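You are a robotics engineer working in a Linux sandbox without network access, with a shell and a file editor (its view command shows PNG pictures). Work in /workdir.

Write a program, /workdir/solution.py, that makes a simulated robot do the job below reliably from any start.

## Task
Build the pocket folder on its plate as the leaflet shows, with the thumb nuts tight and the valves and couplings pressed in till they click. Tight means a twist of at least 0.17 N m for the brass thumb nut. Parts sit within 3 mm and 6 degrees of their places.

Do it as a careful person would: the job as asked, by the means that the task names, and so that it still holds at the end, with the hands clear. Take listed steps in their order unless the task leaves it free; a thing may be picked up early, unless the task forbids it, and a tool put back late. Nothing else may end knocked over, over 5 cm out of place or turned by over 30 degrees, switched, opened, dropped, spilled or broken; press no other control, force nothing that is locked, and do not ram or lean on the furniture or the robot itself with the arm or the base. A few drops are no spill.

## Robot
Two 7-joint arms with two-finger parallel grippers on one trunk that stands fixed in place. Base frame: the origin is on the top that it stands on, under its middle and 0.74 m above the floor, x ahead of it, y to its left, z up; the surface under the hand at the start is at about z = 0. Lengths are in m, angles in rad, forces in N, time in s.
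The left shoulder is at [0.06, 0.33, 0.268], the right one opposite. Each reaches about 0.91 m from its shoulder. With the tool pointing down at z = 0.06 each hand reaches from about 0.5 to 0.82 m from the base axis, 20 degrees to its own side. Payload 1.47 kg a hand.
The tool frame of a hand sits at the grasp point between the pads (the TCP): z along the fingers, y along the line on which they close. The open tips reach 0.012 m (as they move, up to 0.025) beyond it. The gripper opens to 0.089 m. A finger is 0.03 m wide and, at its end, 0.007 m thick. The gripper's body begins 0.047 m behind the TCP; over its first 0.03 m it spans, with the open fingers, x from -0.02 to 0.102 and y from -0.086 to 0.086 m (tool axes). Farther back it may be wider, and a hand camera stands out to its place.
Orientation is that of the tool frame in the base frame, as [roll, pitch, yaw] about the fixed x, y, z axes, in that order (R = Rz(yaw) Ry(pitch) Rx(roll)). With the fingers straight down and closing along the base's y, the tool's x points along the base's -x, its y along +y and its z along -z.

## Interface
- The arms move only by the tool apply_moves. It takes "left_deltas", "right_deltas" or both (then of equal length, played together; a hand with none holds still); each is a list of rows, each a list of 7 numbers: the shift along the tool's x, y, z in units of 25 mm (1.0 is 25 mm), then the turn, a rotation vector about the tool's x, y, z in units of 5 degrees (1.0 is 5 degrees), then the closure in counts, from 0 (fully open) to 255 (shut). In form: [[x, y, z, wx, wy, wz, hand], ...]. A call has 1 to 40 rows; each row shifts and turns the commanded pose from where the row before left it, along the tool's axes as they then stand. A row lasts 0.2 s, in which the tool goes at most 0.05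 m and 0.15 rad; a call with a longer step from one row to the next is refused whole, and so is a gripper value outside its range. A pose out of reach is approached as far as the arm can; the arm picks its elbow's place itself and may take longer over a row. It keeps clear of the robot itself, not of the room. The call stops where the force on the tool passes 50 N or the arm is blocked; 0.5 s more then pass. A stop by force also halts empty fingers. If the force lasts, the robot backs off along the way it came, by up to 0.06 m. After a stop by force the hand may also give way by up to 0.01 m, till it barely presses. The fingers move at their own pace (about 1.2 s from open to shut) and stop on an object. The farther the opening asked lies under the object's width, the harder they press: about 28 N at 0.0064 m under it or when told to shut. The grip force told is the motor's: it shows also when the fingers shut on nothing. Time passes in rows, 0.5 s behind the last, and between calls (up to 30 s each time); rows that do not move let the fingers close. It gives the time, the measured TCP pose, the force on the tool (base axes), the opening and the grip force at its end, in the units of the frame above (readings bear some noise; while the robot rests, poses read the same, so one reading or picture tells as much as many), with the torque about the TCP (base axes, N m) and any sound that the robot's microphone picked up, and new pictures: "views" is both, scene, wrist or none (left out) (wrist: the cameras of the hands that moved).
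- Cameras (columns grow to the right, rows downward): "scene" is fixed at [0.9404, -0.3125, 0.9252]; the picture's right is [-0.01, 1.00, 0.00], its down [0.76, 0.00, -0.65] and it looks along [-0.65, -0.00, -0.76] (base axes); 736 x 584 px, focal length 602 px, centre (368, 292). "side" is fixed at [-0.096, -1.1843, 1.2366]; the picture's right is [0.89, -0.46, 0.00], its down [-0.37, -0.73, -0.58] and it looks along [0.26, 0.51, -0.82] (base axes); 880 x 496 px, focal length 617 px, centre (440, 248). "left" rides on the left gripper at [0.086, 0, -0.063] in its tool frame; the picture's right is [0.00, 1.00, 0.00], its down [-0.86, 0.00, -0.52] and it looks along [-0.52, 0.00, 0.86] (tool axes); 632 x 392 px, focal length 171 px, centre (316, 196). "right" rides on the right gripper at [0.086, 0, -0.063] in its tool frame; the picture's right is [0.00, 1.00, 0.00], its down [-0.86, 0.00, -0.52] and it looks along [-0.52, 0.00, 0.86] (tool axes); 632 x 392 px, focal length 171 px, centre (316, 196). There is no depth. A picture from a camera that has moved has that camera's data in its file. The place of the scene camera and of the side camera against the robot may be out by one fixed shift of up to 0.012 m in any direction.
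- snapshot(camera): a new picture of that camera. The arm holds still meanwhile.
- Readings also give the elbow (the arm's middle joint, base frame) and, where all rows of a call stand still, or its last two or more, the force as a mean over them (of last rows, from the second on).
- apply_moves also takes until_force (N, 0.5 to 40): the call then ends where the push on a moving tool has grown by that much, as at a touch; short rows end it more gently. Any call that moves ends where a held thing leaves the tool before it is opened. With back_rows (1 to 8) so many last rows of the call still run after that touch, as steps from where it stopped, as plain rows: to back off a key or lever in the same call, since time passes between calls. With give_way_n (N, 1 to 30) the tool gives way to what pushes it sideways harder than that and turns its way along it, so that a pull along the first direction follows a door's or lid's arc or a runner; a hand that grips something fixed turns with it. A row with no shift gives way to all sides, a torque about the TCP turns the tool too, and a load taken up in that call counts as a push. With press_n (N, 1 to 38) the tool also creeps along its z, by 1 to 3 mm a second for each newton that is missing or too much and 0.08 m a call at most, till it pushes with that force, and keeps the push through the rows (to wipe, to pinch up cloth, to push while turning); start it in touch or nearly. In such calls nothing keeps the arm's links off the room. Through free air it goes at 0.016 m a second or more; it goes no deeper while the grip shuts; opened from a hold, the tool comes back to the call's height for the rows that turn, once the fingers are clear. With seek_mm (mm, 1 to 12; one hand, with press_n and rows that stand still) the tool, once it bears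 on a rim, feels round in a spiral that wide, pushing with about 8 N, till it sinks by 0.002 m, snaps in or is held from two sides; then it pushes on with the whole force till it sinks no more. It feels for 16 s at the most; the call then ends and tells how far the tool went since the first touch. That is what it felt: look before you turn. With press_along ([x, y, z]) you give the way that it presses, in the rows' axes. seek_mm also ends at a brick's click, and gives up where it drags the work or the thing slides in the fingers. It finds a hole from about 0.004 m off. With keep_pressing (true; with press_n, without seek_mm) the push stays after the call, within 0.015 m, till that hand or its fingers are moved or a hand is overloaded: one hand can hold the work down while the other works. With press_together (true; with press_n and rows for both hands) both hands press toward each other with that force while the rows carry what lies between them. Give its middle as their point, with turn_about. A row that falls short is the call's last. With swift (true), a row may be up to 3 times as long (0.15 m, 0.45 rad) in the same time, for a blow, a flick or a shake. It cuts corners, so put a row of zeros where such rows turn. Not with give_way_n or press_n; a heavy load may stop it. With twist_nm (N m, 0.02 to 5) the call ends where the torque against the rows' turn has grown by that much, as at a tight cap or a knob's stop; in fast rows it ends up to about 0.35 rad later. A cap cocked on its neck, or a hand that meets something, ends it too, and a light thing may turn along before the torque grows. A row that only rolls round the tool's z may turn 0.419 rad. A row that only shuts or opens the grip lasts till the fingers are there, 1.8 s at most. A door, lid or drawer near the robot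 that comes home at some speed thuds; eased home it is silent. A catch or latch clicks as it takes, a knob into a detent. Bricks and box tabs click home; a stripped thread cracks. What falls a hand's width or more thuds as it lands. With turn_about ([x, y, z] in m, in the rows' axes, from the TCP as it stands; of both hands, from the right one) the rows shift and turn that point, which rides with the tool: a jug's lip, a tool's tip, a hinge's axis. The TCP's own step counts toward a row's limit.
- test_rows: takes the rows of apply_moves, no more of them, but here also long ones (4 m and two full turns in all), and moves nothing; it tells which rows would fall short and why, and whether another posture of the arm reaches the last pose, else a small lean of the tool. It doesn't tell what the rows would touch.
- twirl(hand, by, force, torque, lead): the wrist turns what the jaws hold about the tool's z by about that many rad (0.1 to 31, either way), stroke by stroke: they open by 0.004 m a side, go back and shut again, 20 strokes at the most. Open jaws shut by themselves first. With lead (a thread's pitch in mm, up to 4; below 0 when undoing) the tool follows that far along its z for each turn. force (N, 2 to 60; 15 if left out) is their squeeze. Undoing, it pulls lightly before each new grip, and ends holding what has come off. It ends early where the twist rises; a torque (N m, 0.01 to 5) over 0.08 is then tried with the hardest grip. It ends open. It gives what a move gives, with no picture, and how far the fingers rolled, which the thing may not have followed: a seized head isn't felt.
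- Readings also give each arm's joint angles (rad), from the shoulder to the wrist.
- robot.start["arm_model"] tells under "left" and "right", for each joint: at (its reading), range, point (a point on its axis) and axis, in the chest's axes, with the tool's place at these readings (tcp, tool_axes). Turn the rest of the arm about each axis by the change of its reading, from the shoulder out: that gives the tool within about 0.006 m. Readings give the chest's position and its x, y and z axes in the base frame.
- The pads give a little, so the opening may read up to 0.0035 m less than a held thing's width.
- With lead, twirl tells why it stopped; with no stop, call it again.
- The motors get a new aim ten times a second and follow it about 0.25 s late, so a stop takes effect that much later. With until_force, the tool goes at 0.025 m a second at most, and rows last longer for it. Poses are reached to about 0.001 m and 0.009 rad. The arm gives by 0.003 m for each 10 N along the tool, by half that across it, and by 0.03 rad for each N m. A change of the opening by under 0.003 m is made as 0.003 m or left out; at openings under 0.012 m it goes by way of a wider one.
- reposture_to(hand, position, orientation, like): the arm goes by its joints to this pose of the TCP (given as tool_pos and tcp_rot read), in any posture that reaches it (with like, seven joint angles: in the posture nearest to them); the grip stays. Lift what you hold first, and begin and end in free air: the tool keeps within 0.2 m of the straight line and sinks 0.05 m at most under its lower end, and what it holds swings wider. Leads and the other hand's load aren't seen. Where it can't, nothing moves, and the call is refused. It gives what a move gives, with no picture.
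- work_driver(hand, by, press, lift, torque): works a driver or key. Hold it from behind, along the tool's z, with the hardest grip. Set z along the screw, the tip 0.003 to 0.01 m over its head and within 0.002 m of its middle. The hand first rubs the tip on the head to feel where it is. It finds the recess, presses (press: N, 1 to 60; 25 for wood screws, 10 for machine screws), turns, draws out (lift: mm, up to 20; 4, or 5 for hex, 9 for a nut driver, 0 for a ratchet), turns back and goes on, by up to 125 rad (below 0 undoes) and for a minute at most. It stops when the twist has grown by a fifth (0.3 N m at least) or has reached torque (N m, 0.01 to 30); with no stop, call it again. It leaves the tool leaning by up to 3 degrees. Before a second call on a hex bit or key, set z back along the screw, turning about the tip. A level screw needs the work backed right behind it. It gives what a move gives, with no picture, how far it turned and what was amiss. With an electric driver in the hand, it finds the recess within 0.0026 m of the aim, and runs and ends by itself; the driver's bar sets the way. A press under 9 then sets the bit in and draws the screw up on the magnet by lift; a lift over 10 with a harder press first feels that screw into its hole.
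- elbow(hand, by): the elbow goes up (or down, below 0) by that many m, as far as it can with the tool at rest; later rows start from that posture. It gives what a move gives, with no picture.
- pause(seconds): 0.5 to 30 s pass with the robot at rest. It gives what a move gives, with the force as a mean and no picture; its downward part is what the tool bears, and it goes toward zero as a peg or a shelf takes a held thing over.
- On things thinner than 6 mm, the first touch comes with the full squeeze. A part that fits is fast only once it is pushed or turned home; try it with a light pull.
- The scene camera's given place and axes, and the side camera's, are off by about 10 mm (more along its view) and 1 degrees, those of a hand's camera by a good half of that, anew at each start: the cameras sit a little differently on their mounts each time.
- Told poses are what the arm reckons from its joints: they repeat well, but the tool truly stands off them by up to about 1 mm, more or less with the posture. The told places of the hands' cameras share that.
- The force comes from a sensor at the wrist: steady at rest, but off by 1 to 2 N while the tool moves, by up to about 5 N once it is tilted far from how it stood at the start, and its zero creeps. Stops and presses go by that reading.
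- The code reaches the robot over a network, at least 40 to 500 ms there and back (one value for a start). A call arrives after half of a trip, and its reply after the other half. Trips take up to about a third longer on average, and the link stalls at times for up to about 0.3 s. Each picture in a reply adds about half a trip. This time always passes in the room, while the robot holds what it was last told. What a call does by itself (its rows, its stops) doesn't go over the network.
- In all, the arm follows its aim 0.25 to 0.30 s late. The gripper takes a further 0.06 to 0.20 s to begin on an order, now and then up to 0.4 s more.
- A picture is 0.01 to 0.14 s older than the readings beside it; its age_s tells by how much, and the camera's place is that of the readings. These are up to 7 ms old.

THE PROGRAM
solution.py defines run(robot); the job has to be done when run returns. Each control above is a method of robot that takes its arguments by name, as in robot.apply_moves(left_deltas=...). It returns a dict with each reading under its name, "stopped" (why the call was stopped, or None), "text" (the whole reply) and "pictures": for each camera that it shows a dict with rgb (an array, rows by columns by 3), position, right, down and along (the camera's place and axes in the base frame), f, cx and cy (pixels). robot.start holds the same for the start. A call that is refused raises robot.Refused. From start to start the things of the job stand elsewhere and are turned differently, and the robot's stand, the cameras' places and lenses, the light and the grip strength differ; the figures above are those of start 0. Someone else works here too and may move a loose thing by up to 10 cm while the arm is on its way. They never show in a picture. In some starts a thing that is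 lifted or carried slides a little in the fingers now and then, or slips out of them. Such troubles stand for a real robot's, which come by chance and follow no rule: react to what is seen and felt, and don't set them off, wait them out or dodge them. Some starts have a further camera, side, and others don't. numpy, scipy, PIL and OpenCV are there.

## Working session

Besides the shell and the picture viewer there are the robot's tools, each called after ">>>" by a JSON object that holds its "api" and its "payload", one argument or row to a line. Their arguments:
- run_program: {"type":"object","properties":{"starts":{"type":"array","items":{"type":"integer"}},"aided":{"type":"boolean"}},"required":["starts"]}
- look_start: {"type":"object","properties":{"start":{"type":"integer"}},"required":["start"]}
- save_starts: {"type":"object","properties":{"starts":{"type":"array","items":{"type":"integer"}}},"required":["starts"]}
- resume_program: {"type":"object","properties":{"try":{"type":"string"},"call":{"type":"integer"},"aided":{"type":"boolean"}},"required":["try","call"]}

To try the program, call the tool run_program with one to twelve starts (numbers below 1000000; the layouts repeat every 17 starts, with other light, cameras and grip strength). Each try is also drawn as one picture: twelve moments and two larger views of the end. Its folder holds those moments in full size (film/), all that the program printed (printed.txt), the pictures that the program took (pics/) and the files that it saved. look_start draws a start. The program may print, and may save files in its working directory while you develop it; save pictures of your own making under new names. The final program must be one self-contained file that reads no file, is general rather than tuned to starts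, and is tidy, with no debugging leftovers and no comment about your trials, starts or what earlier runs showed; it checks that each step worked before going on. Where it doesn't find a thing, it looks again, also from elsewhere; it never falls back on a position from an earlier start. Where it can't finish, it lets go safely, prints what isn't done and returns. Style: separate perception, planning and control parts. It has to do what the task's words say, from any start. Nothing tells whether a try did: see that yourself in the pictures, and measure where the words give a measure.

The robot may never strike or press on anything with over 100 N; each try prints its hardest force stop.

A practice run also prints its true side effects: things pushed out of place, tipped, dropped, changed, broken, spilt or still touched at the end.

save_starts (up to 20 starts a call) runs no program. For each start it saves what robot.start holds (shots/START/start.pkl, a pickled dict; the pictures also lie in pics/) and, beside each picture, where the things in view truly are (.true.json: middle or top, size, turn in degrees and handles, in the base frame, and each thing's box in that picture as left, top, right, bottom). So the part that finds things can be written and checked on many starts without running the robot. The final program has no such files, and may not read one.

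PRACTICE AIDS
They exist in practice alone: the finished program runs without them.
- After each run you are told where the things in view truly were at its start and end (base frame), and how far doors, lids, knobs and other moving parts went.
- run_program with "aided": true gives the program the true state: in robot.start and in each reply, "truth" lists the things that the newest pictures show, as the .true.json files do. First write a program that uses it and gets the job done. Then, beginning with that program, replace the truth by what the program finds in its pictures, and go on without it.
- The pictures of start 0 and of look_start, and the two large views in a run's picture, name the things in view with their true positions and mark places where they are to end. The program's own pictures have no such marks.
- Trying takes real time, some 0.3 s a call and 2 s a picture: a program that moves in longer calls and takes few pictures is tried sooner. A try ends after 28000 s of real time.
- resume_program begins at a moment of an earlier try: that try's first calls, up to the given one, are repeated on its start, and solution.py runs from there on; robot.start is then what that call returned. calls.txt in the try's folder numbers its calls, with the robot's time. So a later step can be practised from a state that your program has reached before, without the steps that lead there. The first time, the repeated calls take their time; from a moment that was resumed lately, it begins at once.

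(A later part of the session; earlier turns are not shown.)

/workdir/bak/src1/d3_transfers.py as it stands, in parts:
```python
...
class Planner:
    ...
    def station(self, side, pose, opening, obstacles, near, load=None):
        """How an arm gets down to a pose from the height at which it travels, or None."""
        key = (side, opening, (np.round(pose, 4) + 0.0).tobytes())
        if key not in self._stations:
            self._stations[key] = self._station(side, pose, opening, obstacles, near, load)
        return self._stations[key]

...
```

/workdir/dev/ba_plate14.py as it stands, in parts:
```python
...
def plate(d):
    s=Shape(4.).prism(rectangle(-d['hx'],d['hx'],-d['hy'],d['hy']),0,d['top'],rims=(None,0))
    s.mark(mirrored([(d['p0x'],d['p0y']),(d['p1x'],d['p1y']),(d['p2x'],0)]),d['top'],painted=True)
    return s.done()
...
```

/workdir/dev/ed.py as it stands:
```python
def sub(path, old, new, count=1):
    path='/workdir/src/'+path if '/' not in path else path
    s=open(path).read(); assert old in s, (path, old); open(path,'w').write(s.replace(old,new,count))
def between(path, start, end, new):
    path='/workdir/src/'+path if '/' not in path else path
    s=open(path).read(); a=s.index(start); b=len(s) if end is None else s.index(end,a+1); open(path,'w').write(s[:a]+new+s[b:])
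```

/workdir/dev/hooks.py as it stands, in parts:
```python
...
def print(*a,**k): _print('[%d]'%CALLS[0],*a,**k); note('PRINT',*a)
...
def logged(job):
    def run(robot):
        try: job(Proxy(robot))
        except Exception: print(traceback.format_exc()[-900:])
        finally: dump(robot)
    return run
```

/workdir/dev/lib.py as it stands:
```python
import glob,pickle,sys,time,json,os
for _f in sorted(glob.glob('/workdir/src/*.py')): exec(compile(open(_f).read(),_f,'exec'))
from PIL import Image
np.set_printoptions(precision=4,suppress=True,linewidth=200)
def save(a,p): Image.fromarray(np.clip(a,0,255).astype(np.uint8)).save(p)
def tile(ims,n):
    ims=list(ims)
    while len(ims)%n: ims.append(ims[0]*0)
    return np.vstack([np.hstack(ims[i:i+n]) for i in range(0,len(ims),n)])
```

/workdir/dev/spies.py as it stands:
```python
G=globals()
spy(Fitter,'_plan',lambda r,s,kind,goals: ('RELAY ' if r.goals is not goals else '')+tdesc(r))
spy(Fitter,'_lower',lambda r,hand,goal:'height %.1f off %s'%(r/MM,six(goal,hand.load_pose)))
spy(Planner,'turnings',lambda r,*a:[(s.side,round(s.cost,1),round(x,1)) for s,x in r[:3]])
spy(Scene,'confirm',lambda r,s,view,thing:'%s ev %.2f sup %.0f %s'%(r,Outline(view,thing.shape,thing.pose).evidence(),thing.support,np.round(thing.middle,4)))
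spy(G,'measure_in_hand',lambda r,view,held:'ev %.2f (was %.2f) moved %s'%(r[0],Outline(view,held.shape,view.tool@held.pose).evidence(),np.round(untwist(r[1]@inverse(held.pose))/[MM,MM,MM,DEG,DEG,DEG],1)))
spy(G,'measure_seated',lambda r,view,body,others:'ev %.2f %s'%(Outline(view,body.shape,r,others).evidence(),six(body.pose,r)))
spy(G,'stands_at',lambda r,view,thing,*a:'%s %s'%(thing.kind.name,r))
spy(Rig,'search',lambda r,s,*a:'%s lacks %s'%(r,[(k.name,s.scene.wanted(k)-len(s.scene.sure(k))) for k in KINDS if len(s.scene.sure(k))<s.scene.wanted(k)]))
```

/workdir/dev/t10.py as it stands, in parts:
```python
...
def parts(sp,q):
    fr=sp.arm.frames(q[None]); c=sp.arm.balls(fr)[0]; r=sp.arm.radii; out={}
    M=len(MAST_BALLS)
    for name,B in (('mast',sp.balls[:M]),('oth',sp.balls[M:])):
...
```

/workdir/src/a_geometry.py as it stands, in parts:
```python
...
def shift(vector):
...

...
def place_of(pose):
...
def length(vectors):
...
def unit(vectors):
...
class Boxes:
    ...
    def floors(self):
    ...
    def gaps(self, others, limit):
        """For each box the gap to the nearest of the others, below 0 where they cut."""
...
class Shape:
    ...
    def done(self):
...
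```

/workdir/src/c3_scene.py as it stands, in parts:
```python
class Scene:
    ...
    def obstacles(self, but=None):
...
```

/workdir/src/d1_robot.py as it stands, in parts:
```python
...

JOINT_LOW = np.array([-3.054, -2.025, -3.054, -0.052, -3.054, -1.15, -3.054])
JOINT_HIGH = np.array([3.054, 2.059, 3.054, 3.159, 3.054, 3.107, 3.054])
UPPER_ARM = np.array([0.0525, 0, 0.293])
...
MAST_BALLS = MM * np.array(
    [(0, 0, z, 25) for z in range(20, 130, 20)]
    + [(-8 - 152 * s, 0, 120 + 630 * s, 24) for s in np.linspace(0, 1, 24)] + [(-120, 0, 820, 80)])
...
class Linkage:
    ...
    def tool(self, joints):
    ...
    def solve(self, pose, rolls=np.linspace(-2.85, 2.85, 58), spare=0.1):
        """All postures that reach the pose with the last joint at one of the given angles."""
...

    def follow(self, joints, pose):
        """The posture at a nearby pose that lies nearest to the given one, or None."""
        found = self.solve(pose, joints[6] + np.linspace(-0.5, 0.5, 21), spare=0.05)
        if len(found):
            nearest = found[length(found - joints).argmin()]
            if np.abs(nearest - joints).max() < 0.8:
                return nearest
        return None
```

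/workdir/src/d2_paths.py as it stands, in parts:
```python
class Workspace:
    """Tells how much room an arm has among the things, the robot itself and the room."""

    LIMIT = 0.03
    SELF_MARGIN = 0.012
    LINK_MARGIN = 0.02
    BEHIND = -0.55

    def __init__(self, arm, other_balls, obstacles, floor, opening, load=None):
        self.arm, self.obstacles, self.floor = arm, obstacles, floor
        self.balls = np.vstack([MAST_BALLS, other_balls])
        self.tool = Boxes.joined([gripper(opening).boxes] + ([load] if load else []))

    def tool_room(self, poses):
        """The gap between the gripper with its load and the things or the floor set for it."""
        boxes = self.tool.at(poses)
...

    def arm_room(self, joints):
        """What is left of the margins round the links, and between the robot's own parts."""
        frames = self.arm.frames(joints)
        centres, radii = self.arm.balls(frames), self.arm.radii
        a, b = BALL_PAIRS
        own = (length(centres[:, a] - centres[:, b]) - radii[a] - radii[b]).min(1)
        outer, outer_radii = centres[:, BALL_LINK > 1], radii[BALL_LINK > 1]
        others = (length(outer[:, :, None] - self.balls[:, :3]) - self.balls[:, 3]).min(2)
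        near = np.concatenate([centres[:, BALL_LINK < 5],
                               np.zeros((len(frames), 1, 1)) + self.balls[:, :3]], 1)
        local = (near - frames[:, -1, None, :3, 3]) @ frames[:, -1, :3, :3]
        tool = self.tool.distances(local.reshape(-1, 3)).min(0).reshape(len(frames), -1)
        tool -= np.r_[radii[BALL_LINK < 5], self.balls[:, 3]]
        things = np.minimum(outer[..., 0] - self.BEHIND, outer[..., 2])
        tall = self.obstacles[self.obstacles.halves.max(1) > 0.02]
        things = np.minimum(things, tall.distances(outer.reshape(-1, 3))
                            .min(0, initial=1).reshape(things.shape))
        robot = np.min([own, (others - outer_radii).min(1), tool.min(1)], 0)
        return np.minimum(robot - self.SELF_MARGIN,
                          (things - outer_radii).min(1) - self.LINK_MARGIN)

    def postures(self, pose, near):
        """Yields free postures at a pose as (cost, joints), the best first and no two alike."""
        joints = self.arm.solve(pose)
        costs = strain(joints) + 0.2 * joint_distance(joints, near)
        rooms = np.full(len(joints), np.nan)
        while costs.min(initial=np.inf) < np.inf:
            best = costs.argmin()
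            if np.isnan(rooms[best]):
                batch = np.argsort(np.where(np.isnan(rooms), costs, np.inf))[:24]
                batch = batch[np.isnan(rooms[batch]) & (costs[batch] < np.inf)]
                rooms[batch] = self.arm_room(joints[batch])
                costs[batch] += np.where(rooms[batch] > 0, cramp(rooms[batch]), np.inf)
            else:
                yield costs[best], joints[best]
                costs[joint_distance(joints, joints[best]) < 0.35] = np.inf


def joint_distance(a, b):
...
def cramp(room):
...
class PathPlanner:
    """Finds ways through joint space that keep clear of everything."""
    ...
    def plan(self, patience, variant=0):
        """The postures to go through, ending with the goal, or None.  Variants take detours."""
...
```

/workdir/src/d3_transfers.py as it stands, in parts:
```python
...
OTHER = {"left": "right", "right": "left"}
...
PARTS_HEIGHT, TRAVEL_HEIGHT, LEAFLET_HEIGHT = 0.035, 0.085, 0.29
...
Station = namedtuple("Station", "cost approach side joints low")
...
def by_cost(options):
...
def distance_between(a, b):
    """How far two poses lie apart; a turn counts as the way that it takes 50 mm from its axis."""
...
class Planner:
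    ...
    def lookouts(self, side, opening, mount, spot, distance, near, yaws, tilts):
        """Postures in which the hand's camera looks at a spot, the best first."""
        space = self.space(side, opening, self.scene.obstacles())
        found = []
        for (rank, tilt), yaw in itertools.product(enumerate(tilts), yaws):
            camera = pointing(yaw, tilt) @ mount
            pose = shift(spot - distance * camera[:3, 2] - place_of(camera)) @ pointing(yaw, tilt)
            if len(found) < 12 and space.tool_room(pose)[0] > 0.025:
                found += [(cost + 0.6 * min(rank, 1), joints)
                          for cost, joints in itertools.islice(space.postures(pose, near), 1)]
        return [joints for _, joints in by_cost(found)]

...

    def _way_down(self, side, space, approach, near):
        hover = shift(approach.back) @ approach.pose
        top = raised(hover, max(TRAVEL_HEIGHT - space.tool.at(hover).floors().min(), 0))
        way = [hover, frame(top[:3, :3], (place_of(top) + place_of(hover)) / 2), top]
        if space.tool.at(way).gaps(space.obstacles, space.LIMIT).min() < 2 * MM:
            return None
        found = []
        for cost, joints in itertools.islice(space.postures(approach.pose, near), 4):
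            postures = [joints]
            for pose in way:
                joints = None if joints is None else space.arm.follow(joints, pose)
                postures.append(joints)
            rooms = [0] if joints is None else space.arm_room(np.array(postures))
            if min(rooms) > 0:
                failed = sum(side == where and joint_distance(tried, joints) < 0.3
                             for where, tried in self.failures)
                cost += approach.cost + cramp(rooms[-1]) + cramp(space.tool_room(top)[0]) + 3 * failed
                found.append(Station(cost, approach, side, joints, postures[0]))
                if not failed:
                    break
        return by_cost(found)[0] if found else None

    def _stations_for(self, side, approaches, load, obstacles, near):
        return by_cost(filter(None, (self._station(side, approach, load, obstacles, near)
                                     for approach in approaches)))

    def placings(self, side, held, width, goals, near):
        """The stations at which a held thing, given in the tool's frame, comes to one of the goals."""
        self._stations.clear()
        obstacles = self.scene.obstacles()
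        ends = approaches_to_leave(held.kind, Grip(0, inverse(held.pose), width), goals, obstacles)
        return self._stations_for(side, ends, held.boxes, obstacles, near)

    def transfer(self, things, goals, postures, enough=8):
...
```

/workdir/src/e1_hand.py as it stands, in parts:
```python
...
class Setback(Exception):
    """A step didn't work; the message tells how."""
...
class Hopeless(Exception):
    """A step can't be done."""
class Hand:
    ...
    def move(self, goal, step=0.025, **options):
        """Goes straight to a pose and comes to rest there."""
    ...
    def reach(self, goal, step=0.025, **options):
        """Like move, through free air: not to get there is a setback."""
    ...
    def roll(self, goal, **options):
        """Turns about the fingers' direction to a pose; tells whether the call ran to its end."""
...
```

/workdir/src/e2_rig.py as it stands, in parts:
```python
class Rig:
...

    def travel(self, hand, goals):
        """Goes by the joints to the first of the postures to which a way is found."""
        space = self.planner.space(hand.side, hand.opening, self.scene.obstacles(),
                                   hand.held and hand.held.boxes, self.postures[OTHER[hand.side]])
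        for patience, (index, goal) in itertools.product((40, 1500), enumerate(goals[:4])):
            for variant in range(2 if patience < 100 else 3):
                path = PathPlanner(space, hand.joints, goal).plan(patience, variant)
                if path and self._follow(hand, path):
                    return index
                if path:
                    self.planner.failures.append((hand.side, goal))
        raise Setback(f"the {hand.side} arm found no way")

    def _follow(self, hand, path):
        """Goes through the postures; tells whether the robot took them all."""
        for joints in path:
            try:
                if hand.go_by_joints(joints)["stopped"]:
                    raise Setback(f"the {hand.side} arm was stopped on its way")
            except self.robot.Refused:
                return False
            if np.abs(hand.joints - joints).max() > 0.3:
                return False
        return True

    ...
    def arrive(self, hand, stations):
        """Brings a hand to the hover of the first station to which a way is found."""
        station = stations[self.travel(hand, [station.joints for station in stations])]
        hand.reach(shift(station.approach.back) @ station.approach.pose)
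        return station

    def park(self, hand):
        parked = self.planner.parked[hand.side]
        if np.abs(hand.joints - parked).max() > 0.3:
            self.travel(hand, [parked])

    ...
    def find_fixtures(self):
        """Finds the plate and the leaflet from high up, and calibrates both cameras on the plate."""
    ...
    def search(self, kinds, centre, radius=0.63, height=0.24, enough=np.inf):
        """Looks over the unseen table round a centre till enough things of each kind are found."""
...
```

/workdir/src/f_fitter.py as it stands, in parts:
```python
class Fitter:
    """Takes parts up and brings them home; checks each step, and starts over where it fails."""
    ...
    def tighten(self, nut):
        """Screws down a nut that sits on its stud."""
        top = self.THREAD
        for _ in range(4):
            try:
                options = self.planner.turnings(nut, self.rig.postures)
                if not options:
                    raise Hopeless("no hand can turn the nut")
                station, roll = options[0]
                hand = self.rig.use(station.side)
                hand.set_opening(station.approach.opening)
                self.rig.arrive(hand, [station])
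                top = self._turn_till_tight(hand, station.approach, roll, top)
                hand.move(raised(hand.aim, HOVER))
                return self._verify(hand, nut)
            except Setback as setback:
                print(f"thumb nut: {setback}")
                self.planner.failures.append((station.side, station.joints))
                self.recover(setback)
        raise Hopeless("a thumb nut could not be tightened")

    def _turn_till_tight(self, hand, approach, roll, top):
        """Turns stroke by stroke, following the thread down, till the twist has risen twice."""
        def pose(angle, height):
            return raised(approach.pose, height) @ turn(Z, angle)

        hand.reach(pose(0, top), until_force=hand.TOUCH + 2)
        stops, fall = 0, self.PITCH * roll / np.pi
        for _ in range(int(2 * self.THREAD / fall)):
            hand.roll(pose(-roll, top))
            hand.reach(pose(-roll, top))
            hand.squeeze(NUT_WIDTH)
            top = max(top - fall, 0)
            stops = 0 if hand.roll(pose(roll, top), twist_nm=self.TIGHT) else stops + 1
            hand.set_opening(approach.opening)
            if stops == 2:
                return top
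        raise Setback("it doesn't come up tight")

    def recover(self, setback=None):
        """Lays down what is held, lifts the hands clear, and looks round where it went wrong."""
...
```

View /tmp/a.png

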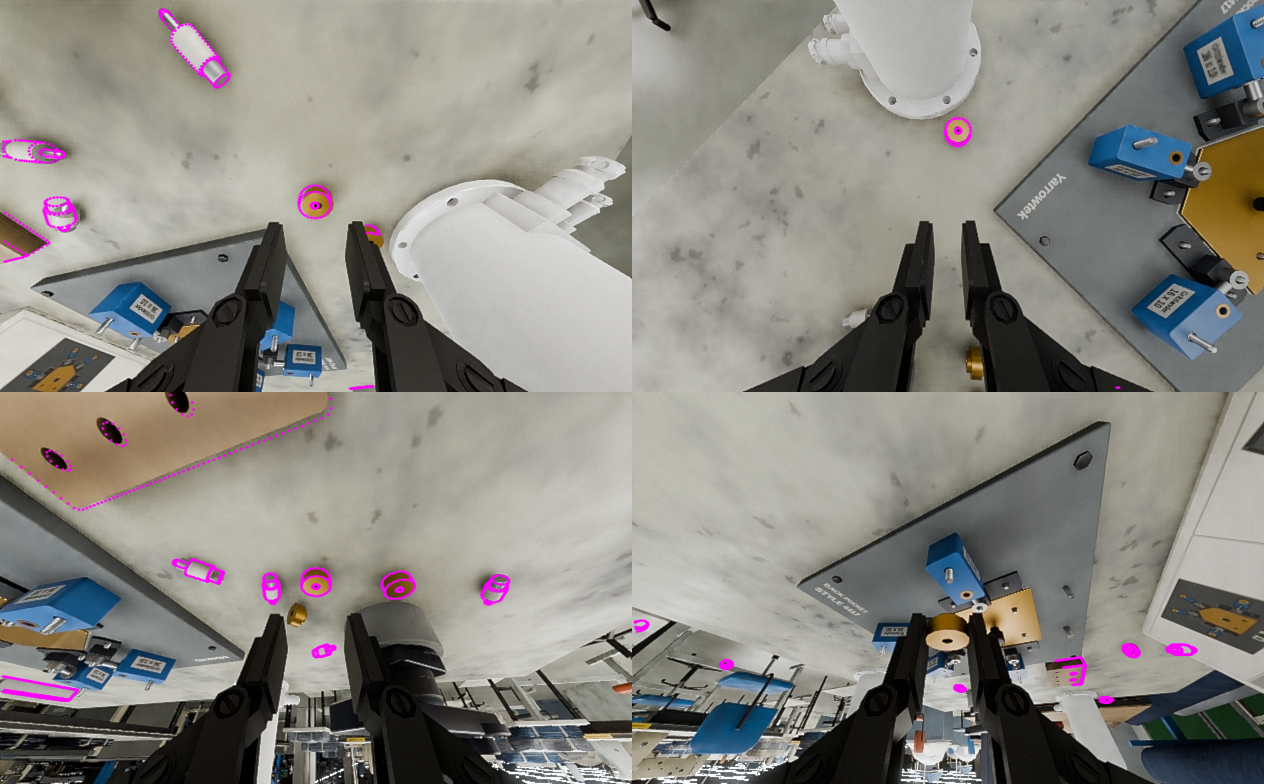

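View /workdir/runs/021_start36/film.png

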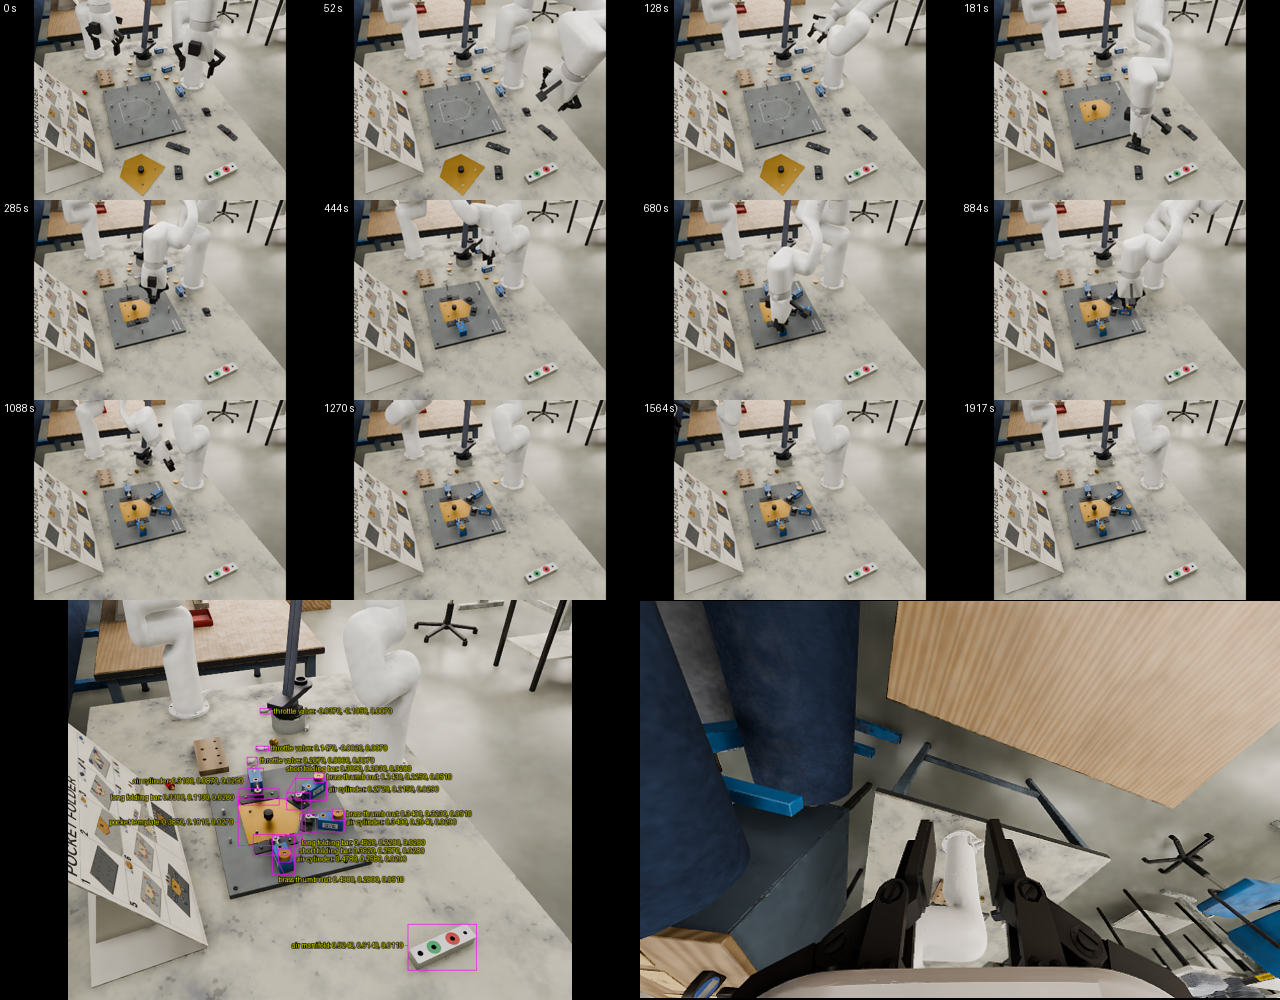

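```bash
cd /workdir; cat > /tmp/e.py <<'E'
exec(open('/workdir/dev/ed.py').read())
sub('d1_robot.py','-3.054, -1.15, -3.054])','-3.054, -0.85, -3.054])')
sub('d1_robot.py','3.054, 3.159, 3.054, 3.107','3.054, 3.07, 3.054, 3.107')
sub('d2_paths.py','''    LINK_MARGIN = 0.02
''','''    LINK_MARGIN = 0.02
    SHY_IN_TRAVEL, SHY_AT_WORK = 0.02, 0.007
''')
sub('d2_paths.py','''        self.balls = np.vstack([MAST_BALLS, other_balls])
''','''        self.other_balls = other_balls
''')
sub('d2_paths.py','''    def arm_room(self, joints):
        """What is left of the margins round the links, and between the robot's own parts."""
''','''    def arm_room(self, joints, shy=SHY_IN_TRAVEL):
        """What is left of the margins round the links; the other arm gets so much more of one."""
        balls = np.vstack([MAST_BALLS, self.other_balls + (0, 0, 0, shy)])
''')
s=open('/workdir/src/d2_paths.py').read().replace('self.balls[','balls['); open('/workdir/src/d2_paths.py','w').write(s)
sub('d2_paths.py','def postures(self, pose, near):','def postures(self, pose, near, shy=SHY_IN_TRAVEL):')
sub('d2_paths.py','self.arm_room(joints[batch])','self.arm_room(joints[batch], shy)')
between('d3_transfers.py','    def _way_down','    def _stations_for','''    def _way_down(self, side, space, approach, near):
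        hover = shift(approach.back) @ approach.pose
        rise = max(TRAVEL_HEIGHT - space.tool.at(hover).floors().min(), 0) * Z
        ways = [[shift(share * (rise + retreat * self.away_from_other(side, hover))) @ hover
                 for share in (0, 0.33, 0.67, 1)] for retreat in (0, 0.03, 0.06)]
        ways = [way for way in ways
                if space.tool.at(way).gaps(space.obstacles, space.LIMIT).min() > 2 * MM]
        lows = space.postures(approach.pose, near, space.SHY_AT_WORK)
        found = []
        for cost, low in itertools.islice(lows, 4 if ways else 0):
            for way in ways:
                postures = space.arm.follow(low, way)
                if postures is None or space.arm_room(postures, space.SHY_AT_WORK).min() < 0:
                    continue
                room, doubt = space.arm_room(postures[-1])[0], self._doubt(side, postures[-1])
                if room > 0 and doubt < np.inf:
                    total = cost + approach.cost + cramp(room) + cramp(space.tool_room(way[-1])[0])
                    found.append(Station(total + doubt, approach, side, postures[-1], low))
                    if not doubt:
                        return by_cost(found)[0]
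                    break
        return by_cost(found)[0] if found else None

    def _doubt(self, side, joints):
        """What it costs that postures like this one have failed; twice is once too often."""
        failed = sum(side == where and joint_distance(tried, joints) < 0.3
                     for where, tried in self.failures)
        return 3 * failed if failed < 2 else np.inf

    def away_from_other(self, side, pose):
        return unit((place_of(pose) - self.arms[OTHER[side]].shoulder) * (1, 1, 0))

''')
sub('d3_transfers.py','''                found += [(cost + 0.6 * min(rank, 1), joints)
''','''                found += [(cost + 0.6 * min(rank, 1) + self._doubt(side, joints), joints)
''')
between('d1_robot.py','    def follow(',None,'''    def follow(self, joints, poses):
        """The postures in which the arm goes on through nearby poses, or None."""
        postures = []
        for pose in poses:
            found = self.solve(pose, joints[6] + np.linspace(-0.5, 0.5, 21), spare=0.05)
            found = found[np.abs(found - joints).max(1) < 0.8]
            if not len(found):
                return None
            joints = found[length(found - joints).argmin()]
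            postures.append(joints)
        return np.array(postures)
''')
between('e2_rig.py','    def travel','    def _follow','''    def travel(self, hand, goals):
        """Goes by the joints to the first of the postures to which a way is found."""
        space = self.planner.space(hand.side, hand.opening, self.scene.obstacles(),
                                   hand.held and hand.held.boxes, self.postures[OTHER[hand.side]])
        self._back_away(hand, space)
        for patience, (index, goal) in itertools.product((40, 1500), enumerate(goals[:4])):
            for variant in range(2 if patience < 100 else 3):
                path = PathPlanner(space, hand.joints, goal).plan(patience, variant)
                if path and self._follow(hand, path):
                    return index
        self.planner.failures += [(hand.side, goal) for goal in goals[:4]]
        raise Setback(f"the {hand.side} arm found no way")

    def _back_away(self, hand, space):
        """Draws a hand back from the other arm where it is too close to it for travelling."""
        for _ in range(3):
            room = space.arm_room(hand.joints)[0]
            goal = shift(0.03 * self.planner.away_from_other(hand.side, hand.aim)) @ hand.aim
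            if room < 0 and room < space.arm_room(hand.joints, shy=0)[0] \\
                    and space.tool_room(goal)[0] > PathPlanner.TOOL_MARGIN:
                hand.move(goal)

''')
sub('e2_rig.py','''        hand.reach(shift(station.approach.back) @ station.approach.pose)
        return station
''','''        try:
            hand.reach(shift(station.approach.back) @ station.approach.pose)
        except Setback:
            self.planner.failures.append((hand.side, station.joints))
            raise
        return station
''')
sub('f_fitter.py','''                self.planner.failures.append((station.side, station.joints))
                self.recover(setback)
        raise Hopeless("a thumb''','''                self.planner.failures += [(station.side, station.joints)] * 2
                self.recover(setback)
        raise Hopeless("a thumb''')
sub('f_fitter.py','''            hand.roll(pose(-roll, top))
            hand.reach(pose(-roll, top))
''','''            hand.roll(pose(-roll, top))
            if distance_between(hand.pose, pose(-roll, top)) > 1.5 * MM:
                hand.reach(pose(-roll, top))
''')
E
python /tmp/e.py; grep -n "follow(\|\.balls" src/*.py dev/*.py | grep -v "^dev/ba\|^dev/t" | cut -c1-140; (OMP_NUM_THREADS=1 python dev/p3.py runs/018_start3[4-8] > /tmp/p1.txt 2>&1 &  OMP_NUM_THREADS=1 python dev/p3.py runs/018_start39 runs/018_start4[0-2] > /tmp/p2.txt 2>&1; wait); cat /tmp/p1.txt /tmp/p2.txt
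```

```text
src/d1_robot.py:97:    def follow(self, joints, poses):
src/d2_paths.py:27:        centres, radii = self.arm.balls(frames), self.arm.radii
src/d2_paths.py:165:    return np.r_[np.c_[arm.balls(frames)[0], arm.radii],
src/d3_transfers.py:168:                postures = space.arm.follow(low, way)
src/e2_rig.py:29:                if path and self._follow(hand, path):
src/e2_rig.py:43:    def _follow(self, hand, path):
34 valve NO PLAN [array([ 0.789, -0.395,  0.007])] 0.6s
34 relays 2 total 16
35 short bar right c8.2 tilt45 op12 at [ 0.108 -0.221  0.014] 1.3s
35 valve NO PLAN [array([ 0.77 , -0.253,  0.007])] 0.6s
35 relays 2 total 16
36 relays 4 total 26
37 valve NO PLAN [array([ 0.438, -0.017,  0.007])] 0.6s
37 relays 3 total 22
38 thumb nut left c8.1 tilt-0 op12 at [0.134 0.097 0.007] 1.3s
38 relays 5 total 27
39 thumb nut right c9.1 tilt0 op12 at [ 0.118 -0.538  0.007] 1.3s
39 valve NO PLAN [array([ 0.411, -0.504,  0.007])] 0.6s
39 relays 4 total 27
40 relays 6 total 30
41 relays 5 total 28
42 short bar left c8.1 tilt0 op12 at [0.07  0.538 0.013] 0.3s
42 thumb nut NO PLAN [array([0.155, 0.291, 0.007])] 1.6s
42 red coupling right c8.8 tilt58 op12 at [ 0.169 -0.137  0.009] 0.2s
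42 relays 4 total 24
```

```bash
cd /workdir; cat >> dev/hooks.py <<'E'
def devjob(order):
    def job(robot):
        rig=Rig(robot); f=Fitter(rig); rig.find_fixtures(); rig.search(KINDS,rig.scene.plate.middle); done={}
        for name,kind,base,seat in order:
            try:
                if base is None or base in done:
                    done[name]=f.fit(kind,done[base] if base else rig.scene.plate,seat)
                    if kind is NUT: f.tighten(done[name])
            except (Setback,Hopeless) as e: print('SKIP',name,e); f.recover()
        for h in rig.hands.values(): rig.park(h)
    return logged(job)
ORDER=[('t',TEMPLATE,None,TEMPLATE_SEAT)]+[('b%d'%i,k,None,BAR_SEATS[i]) for k,i in ((LONG_BAR,0),(LONG_BAR,3),(SHORT_BAR,1),(SHORT_BAR,2))]+[('c%d'%i,CYLINDER,None,s) for i,s in enumerate(CYLINDER_SEATS)]+[('n%d'%i,NUT,None,s@NUT_SEAT) for i,s in enumerate(CYLINDER_SEATS)]+[('v%d'%i,VALVE,'c%d'%i,VALVE_SEAT) for i in range(4)]+[('m',MANIFOLD,None,MANIFOLD_SEAT),('r',RED_COUPLING,'m',RED_SEAT),('g',GREEN_COUPLING,'m',GREEN_SEAT)]
def only(*names): return devjob([o for o in ORDER if o[0] in names])
E
cat > solution.py <<'E'
exec(open('/workdir/dev/hooks.py').read())
run=only('b0','c0','v0','m','r','g')
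E
grep -n "heard" dev/*.py | head -3; grep -l heard runs/0*/calls.txt | head -2
```

```text
(no output)
```

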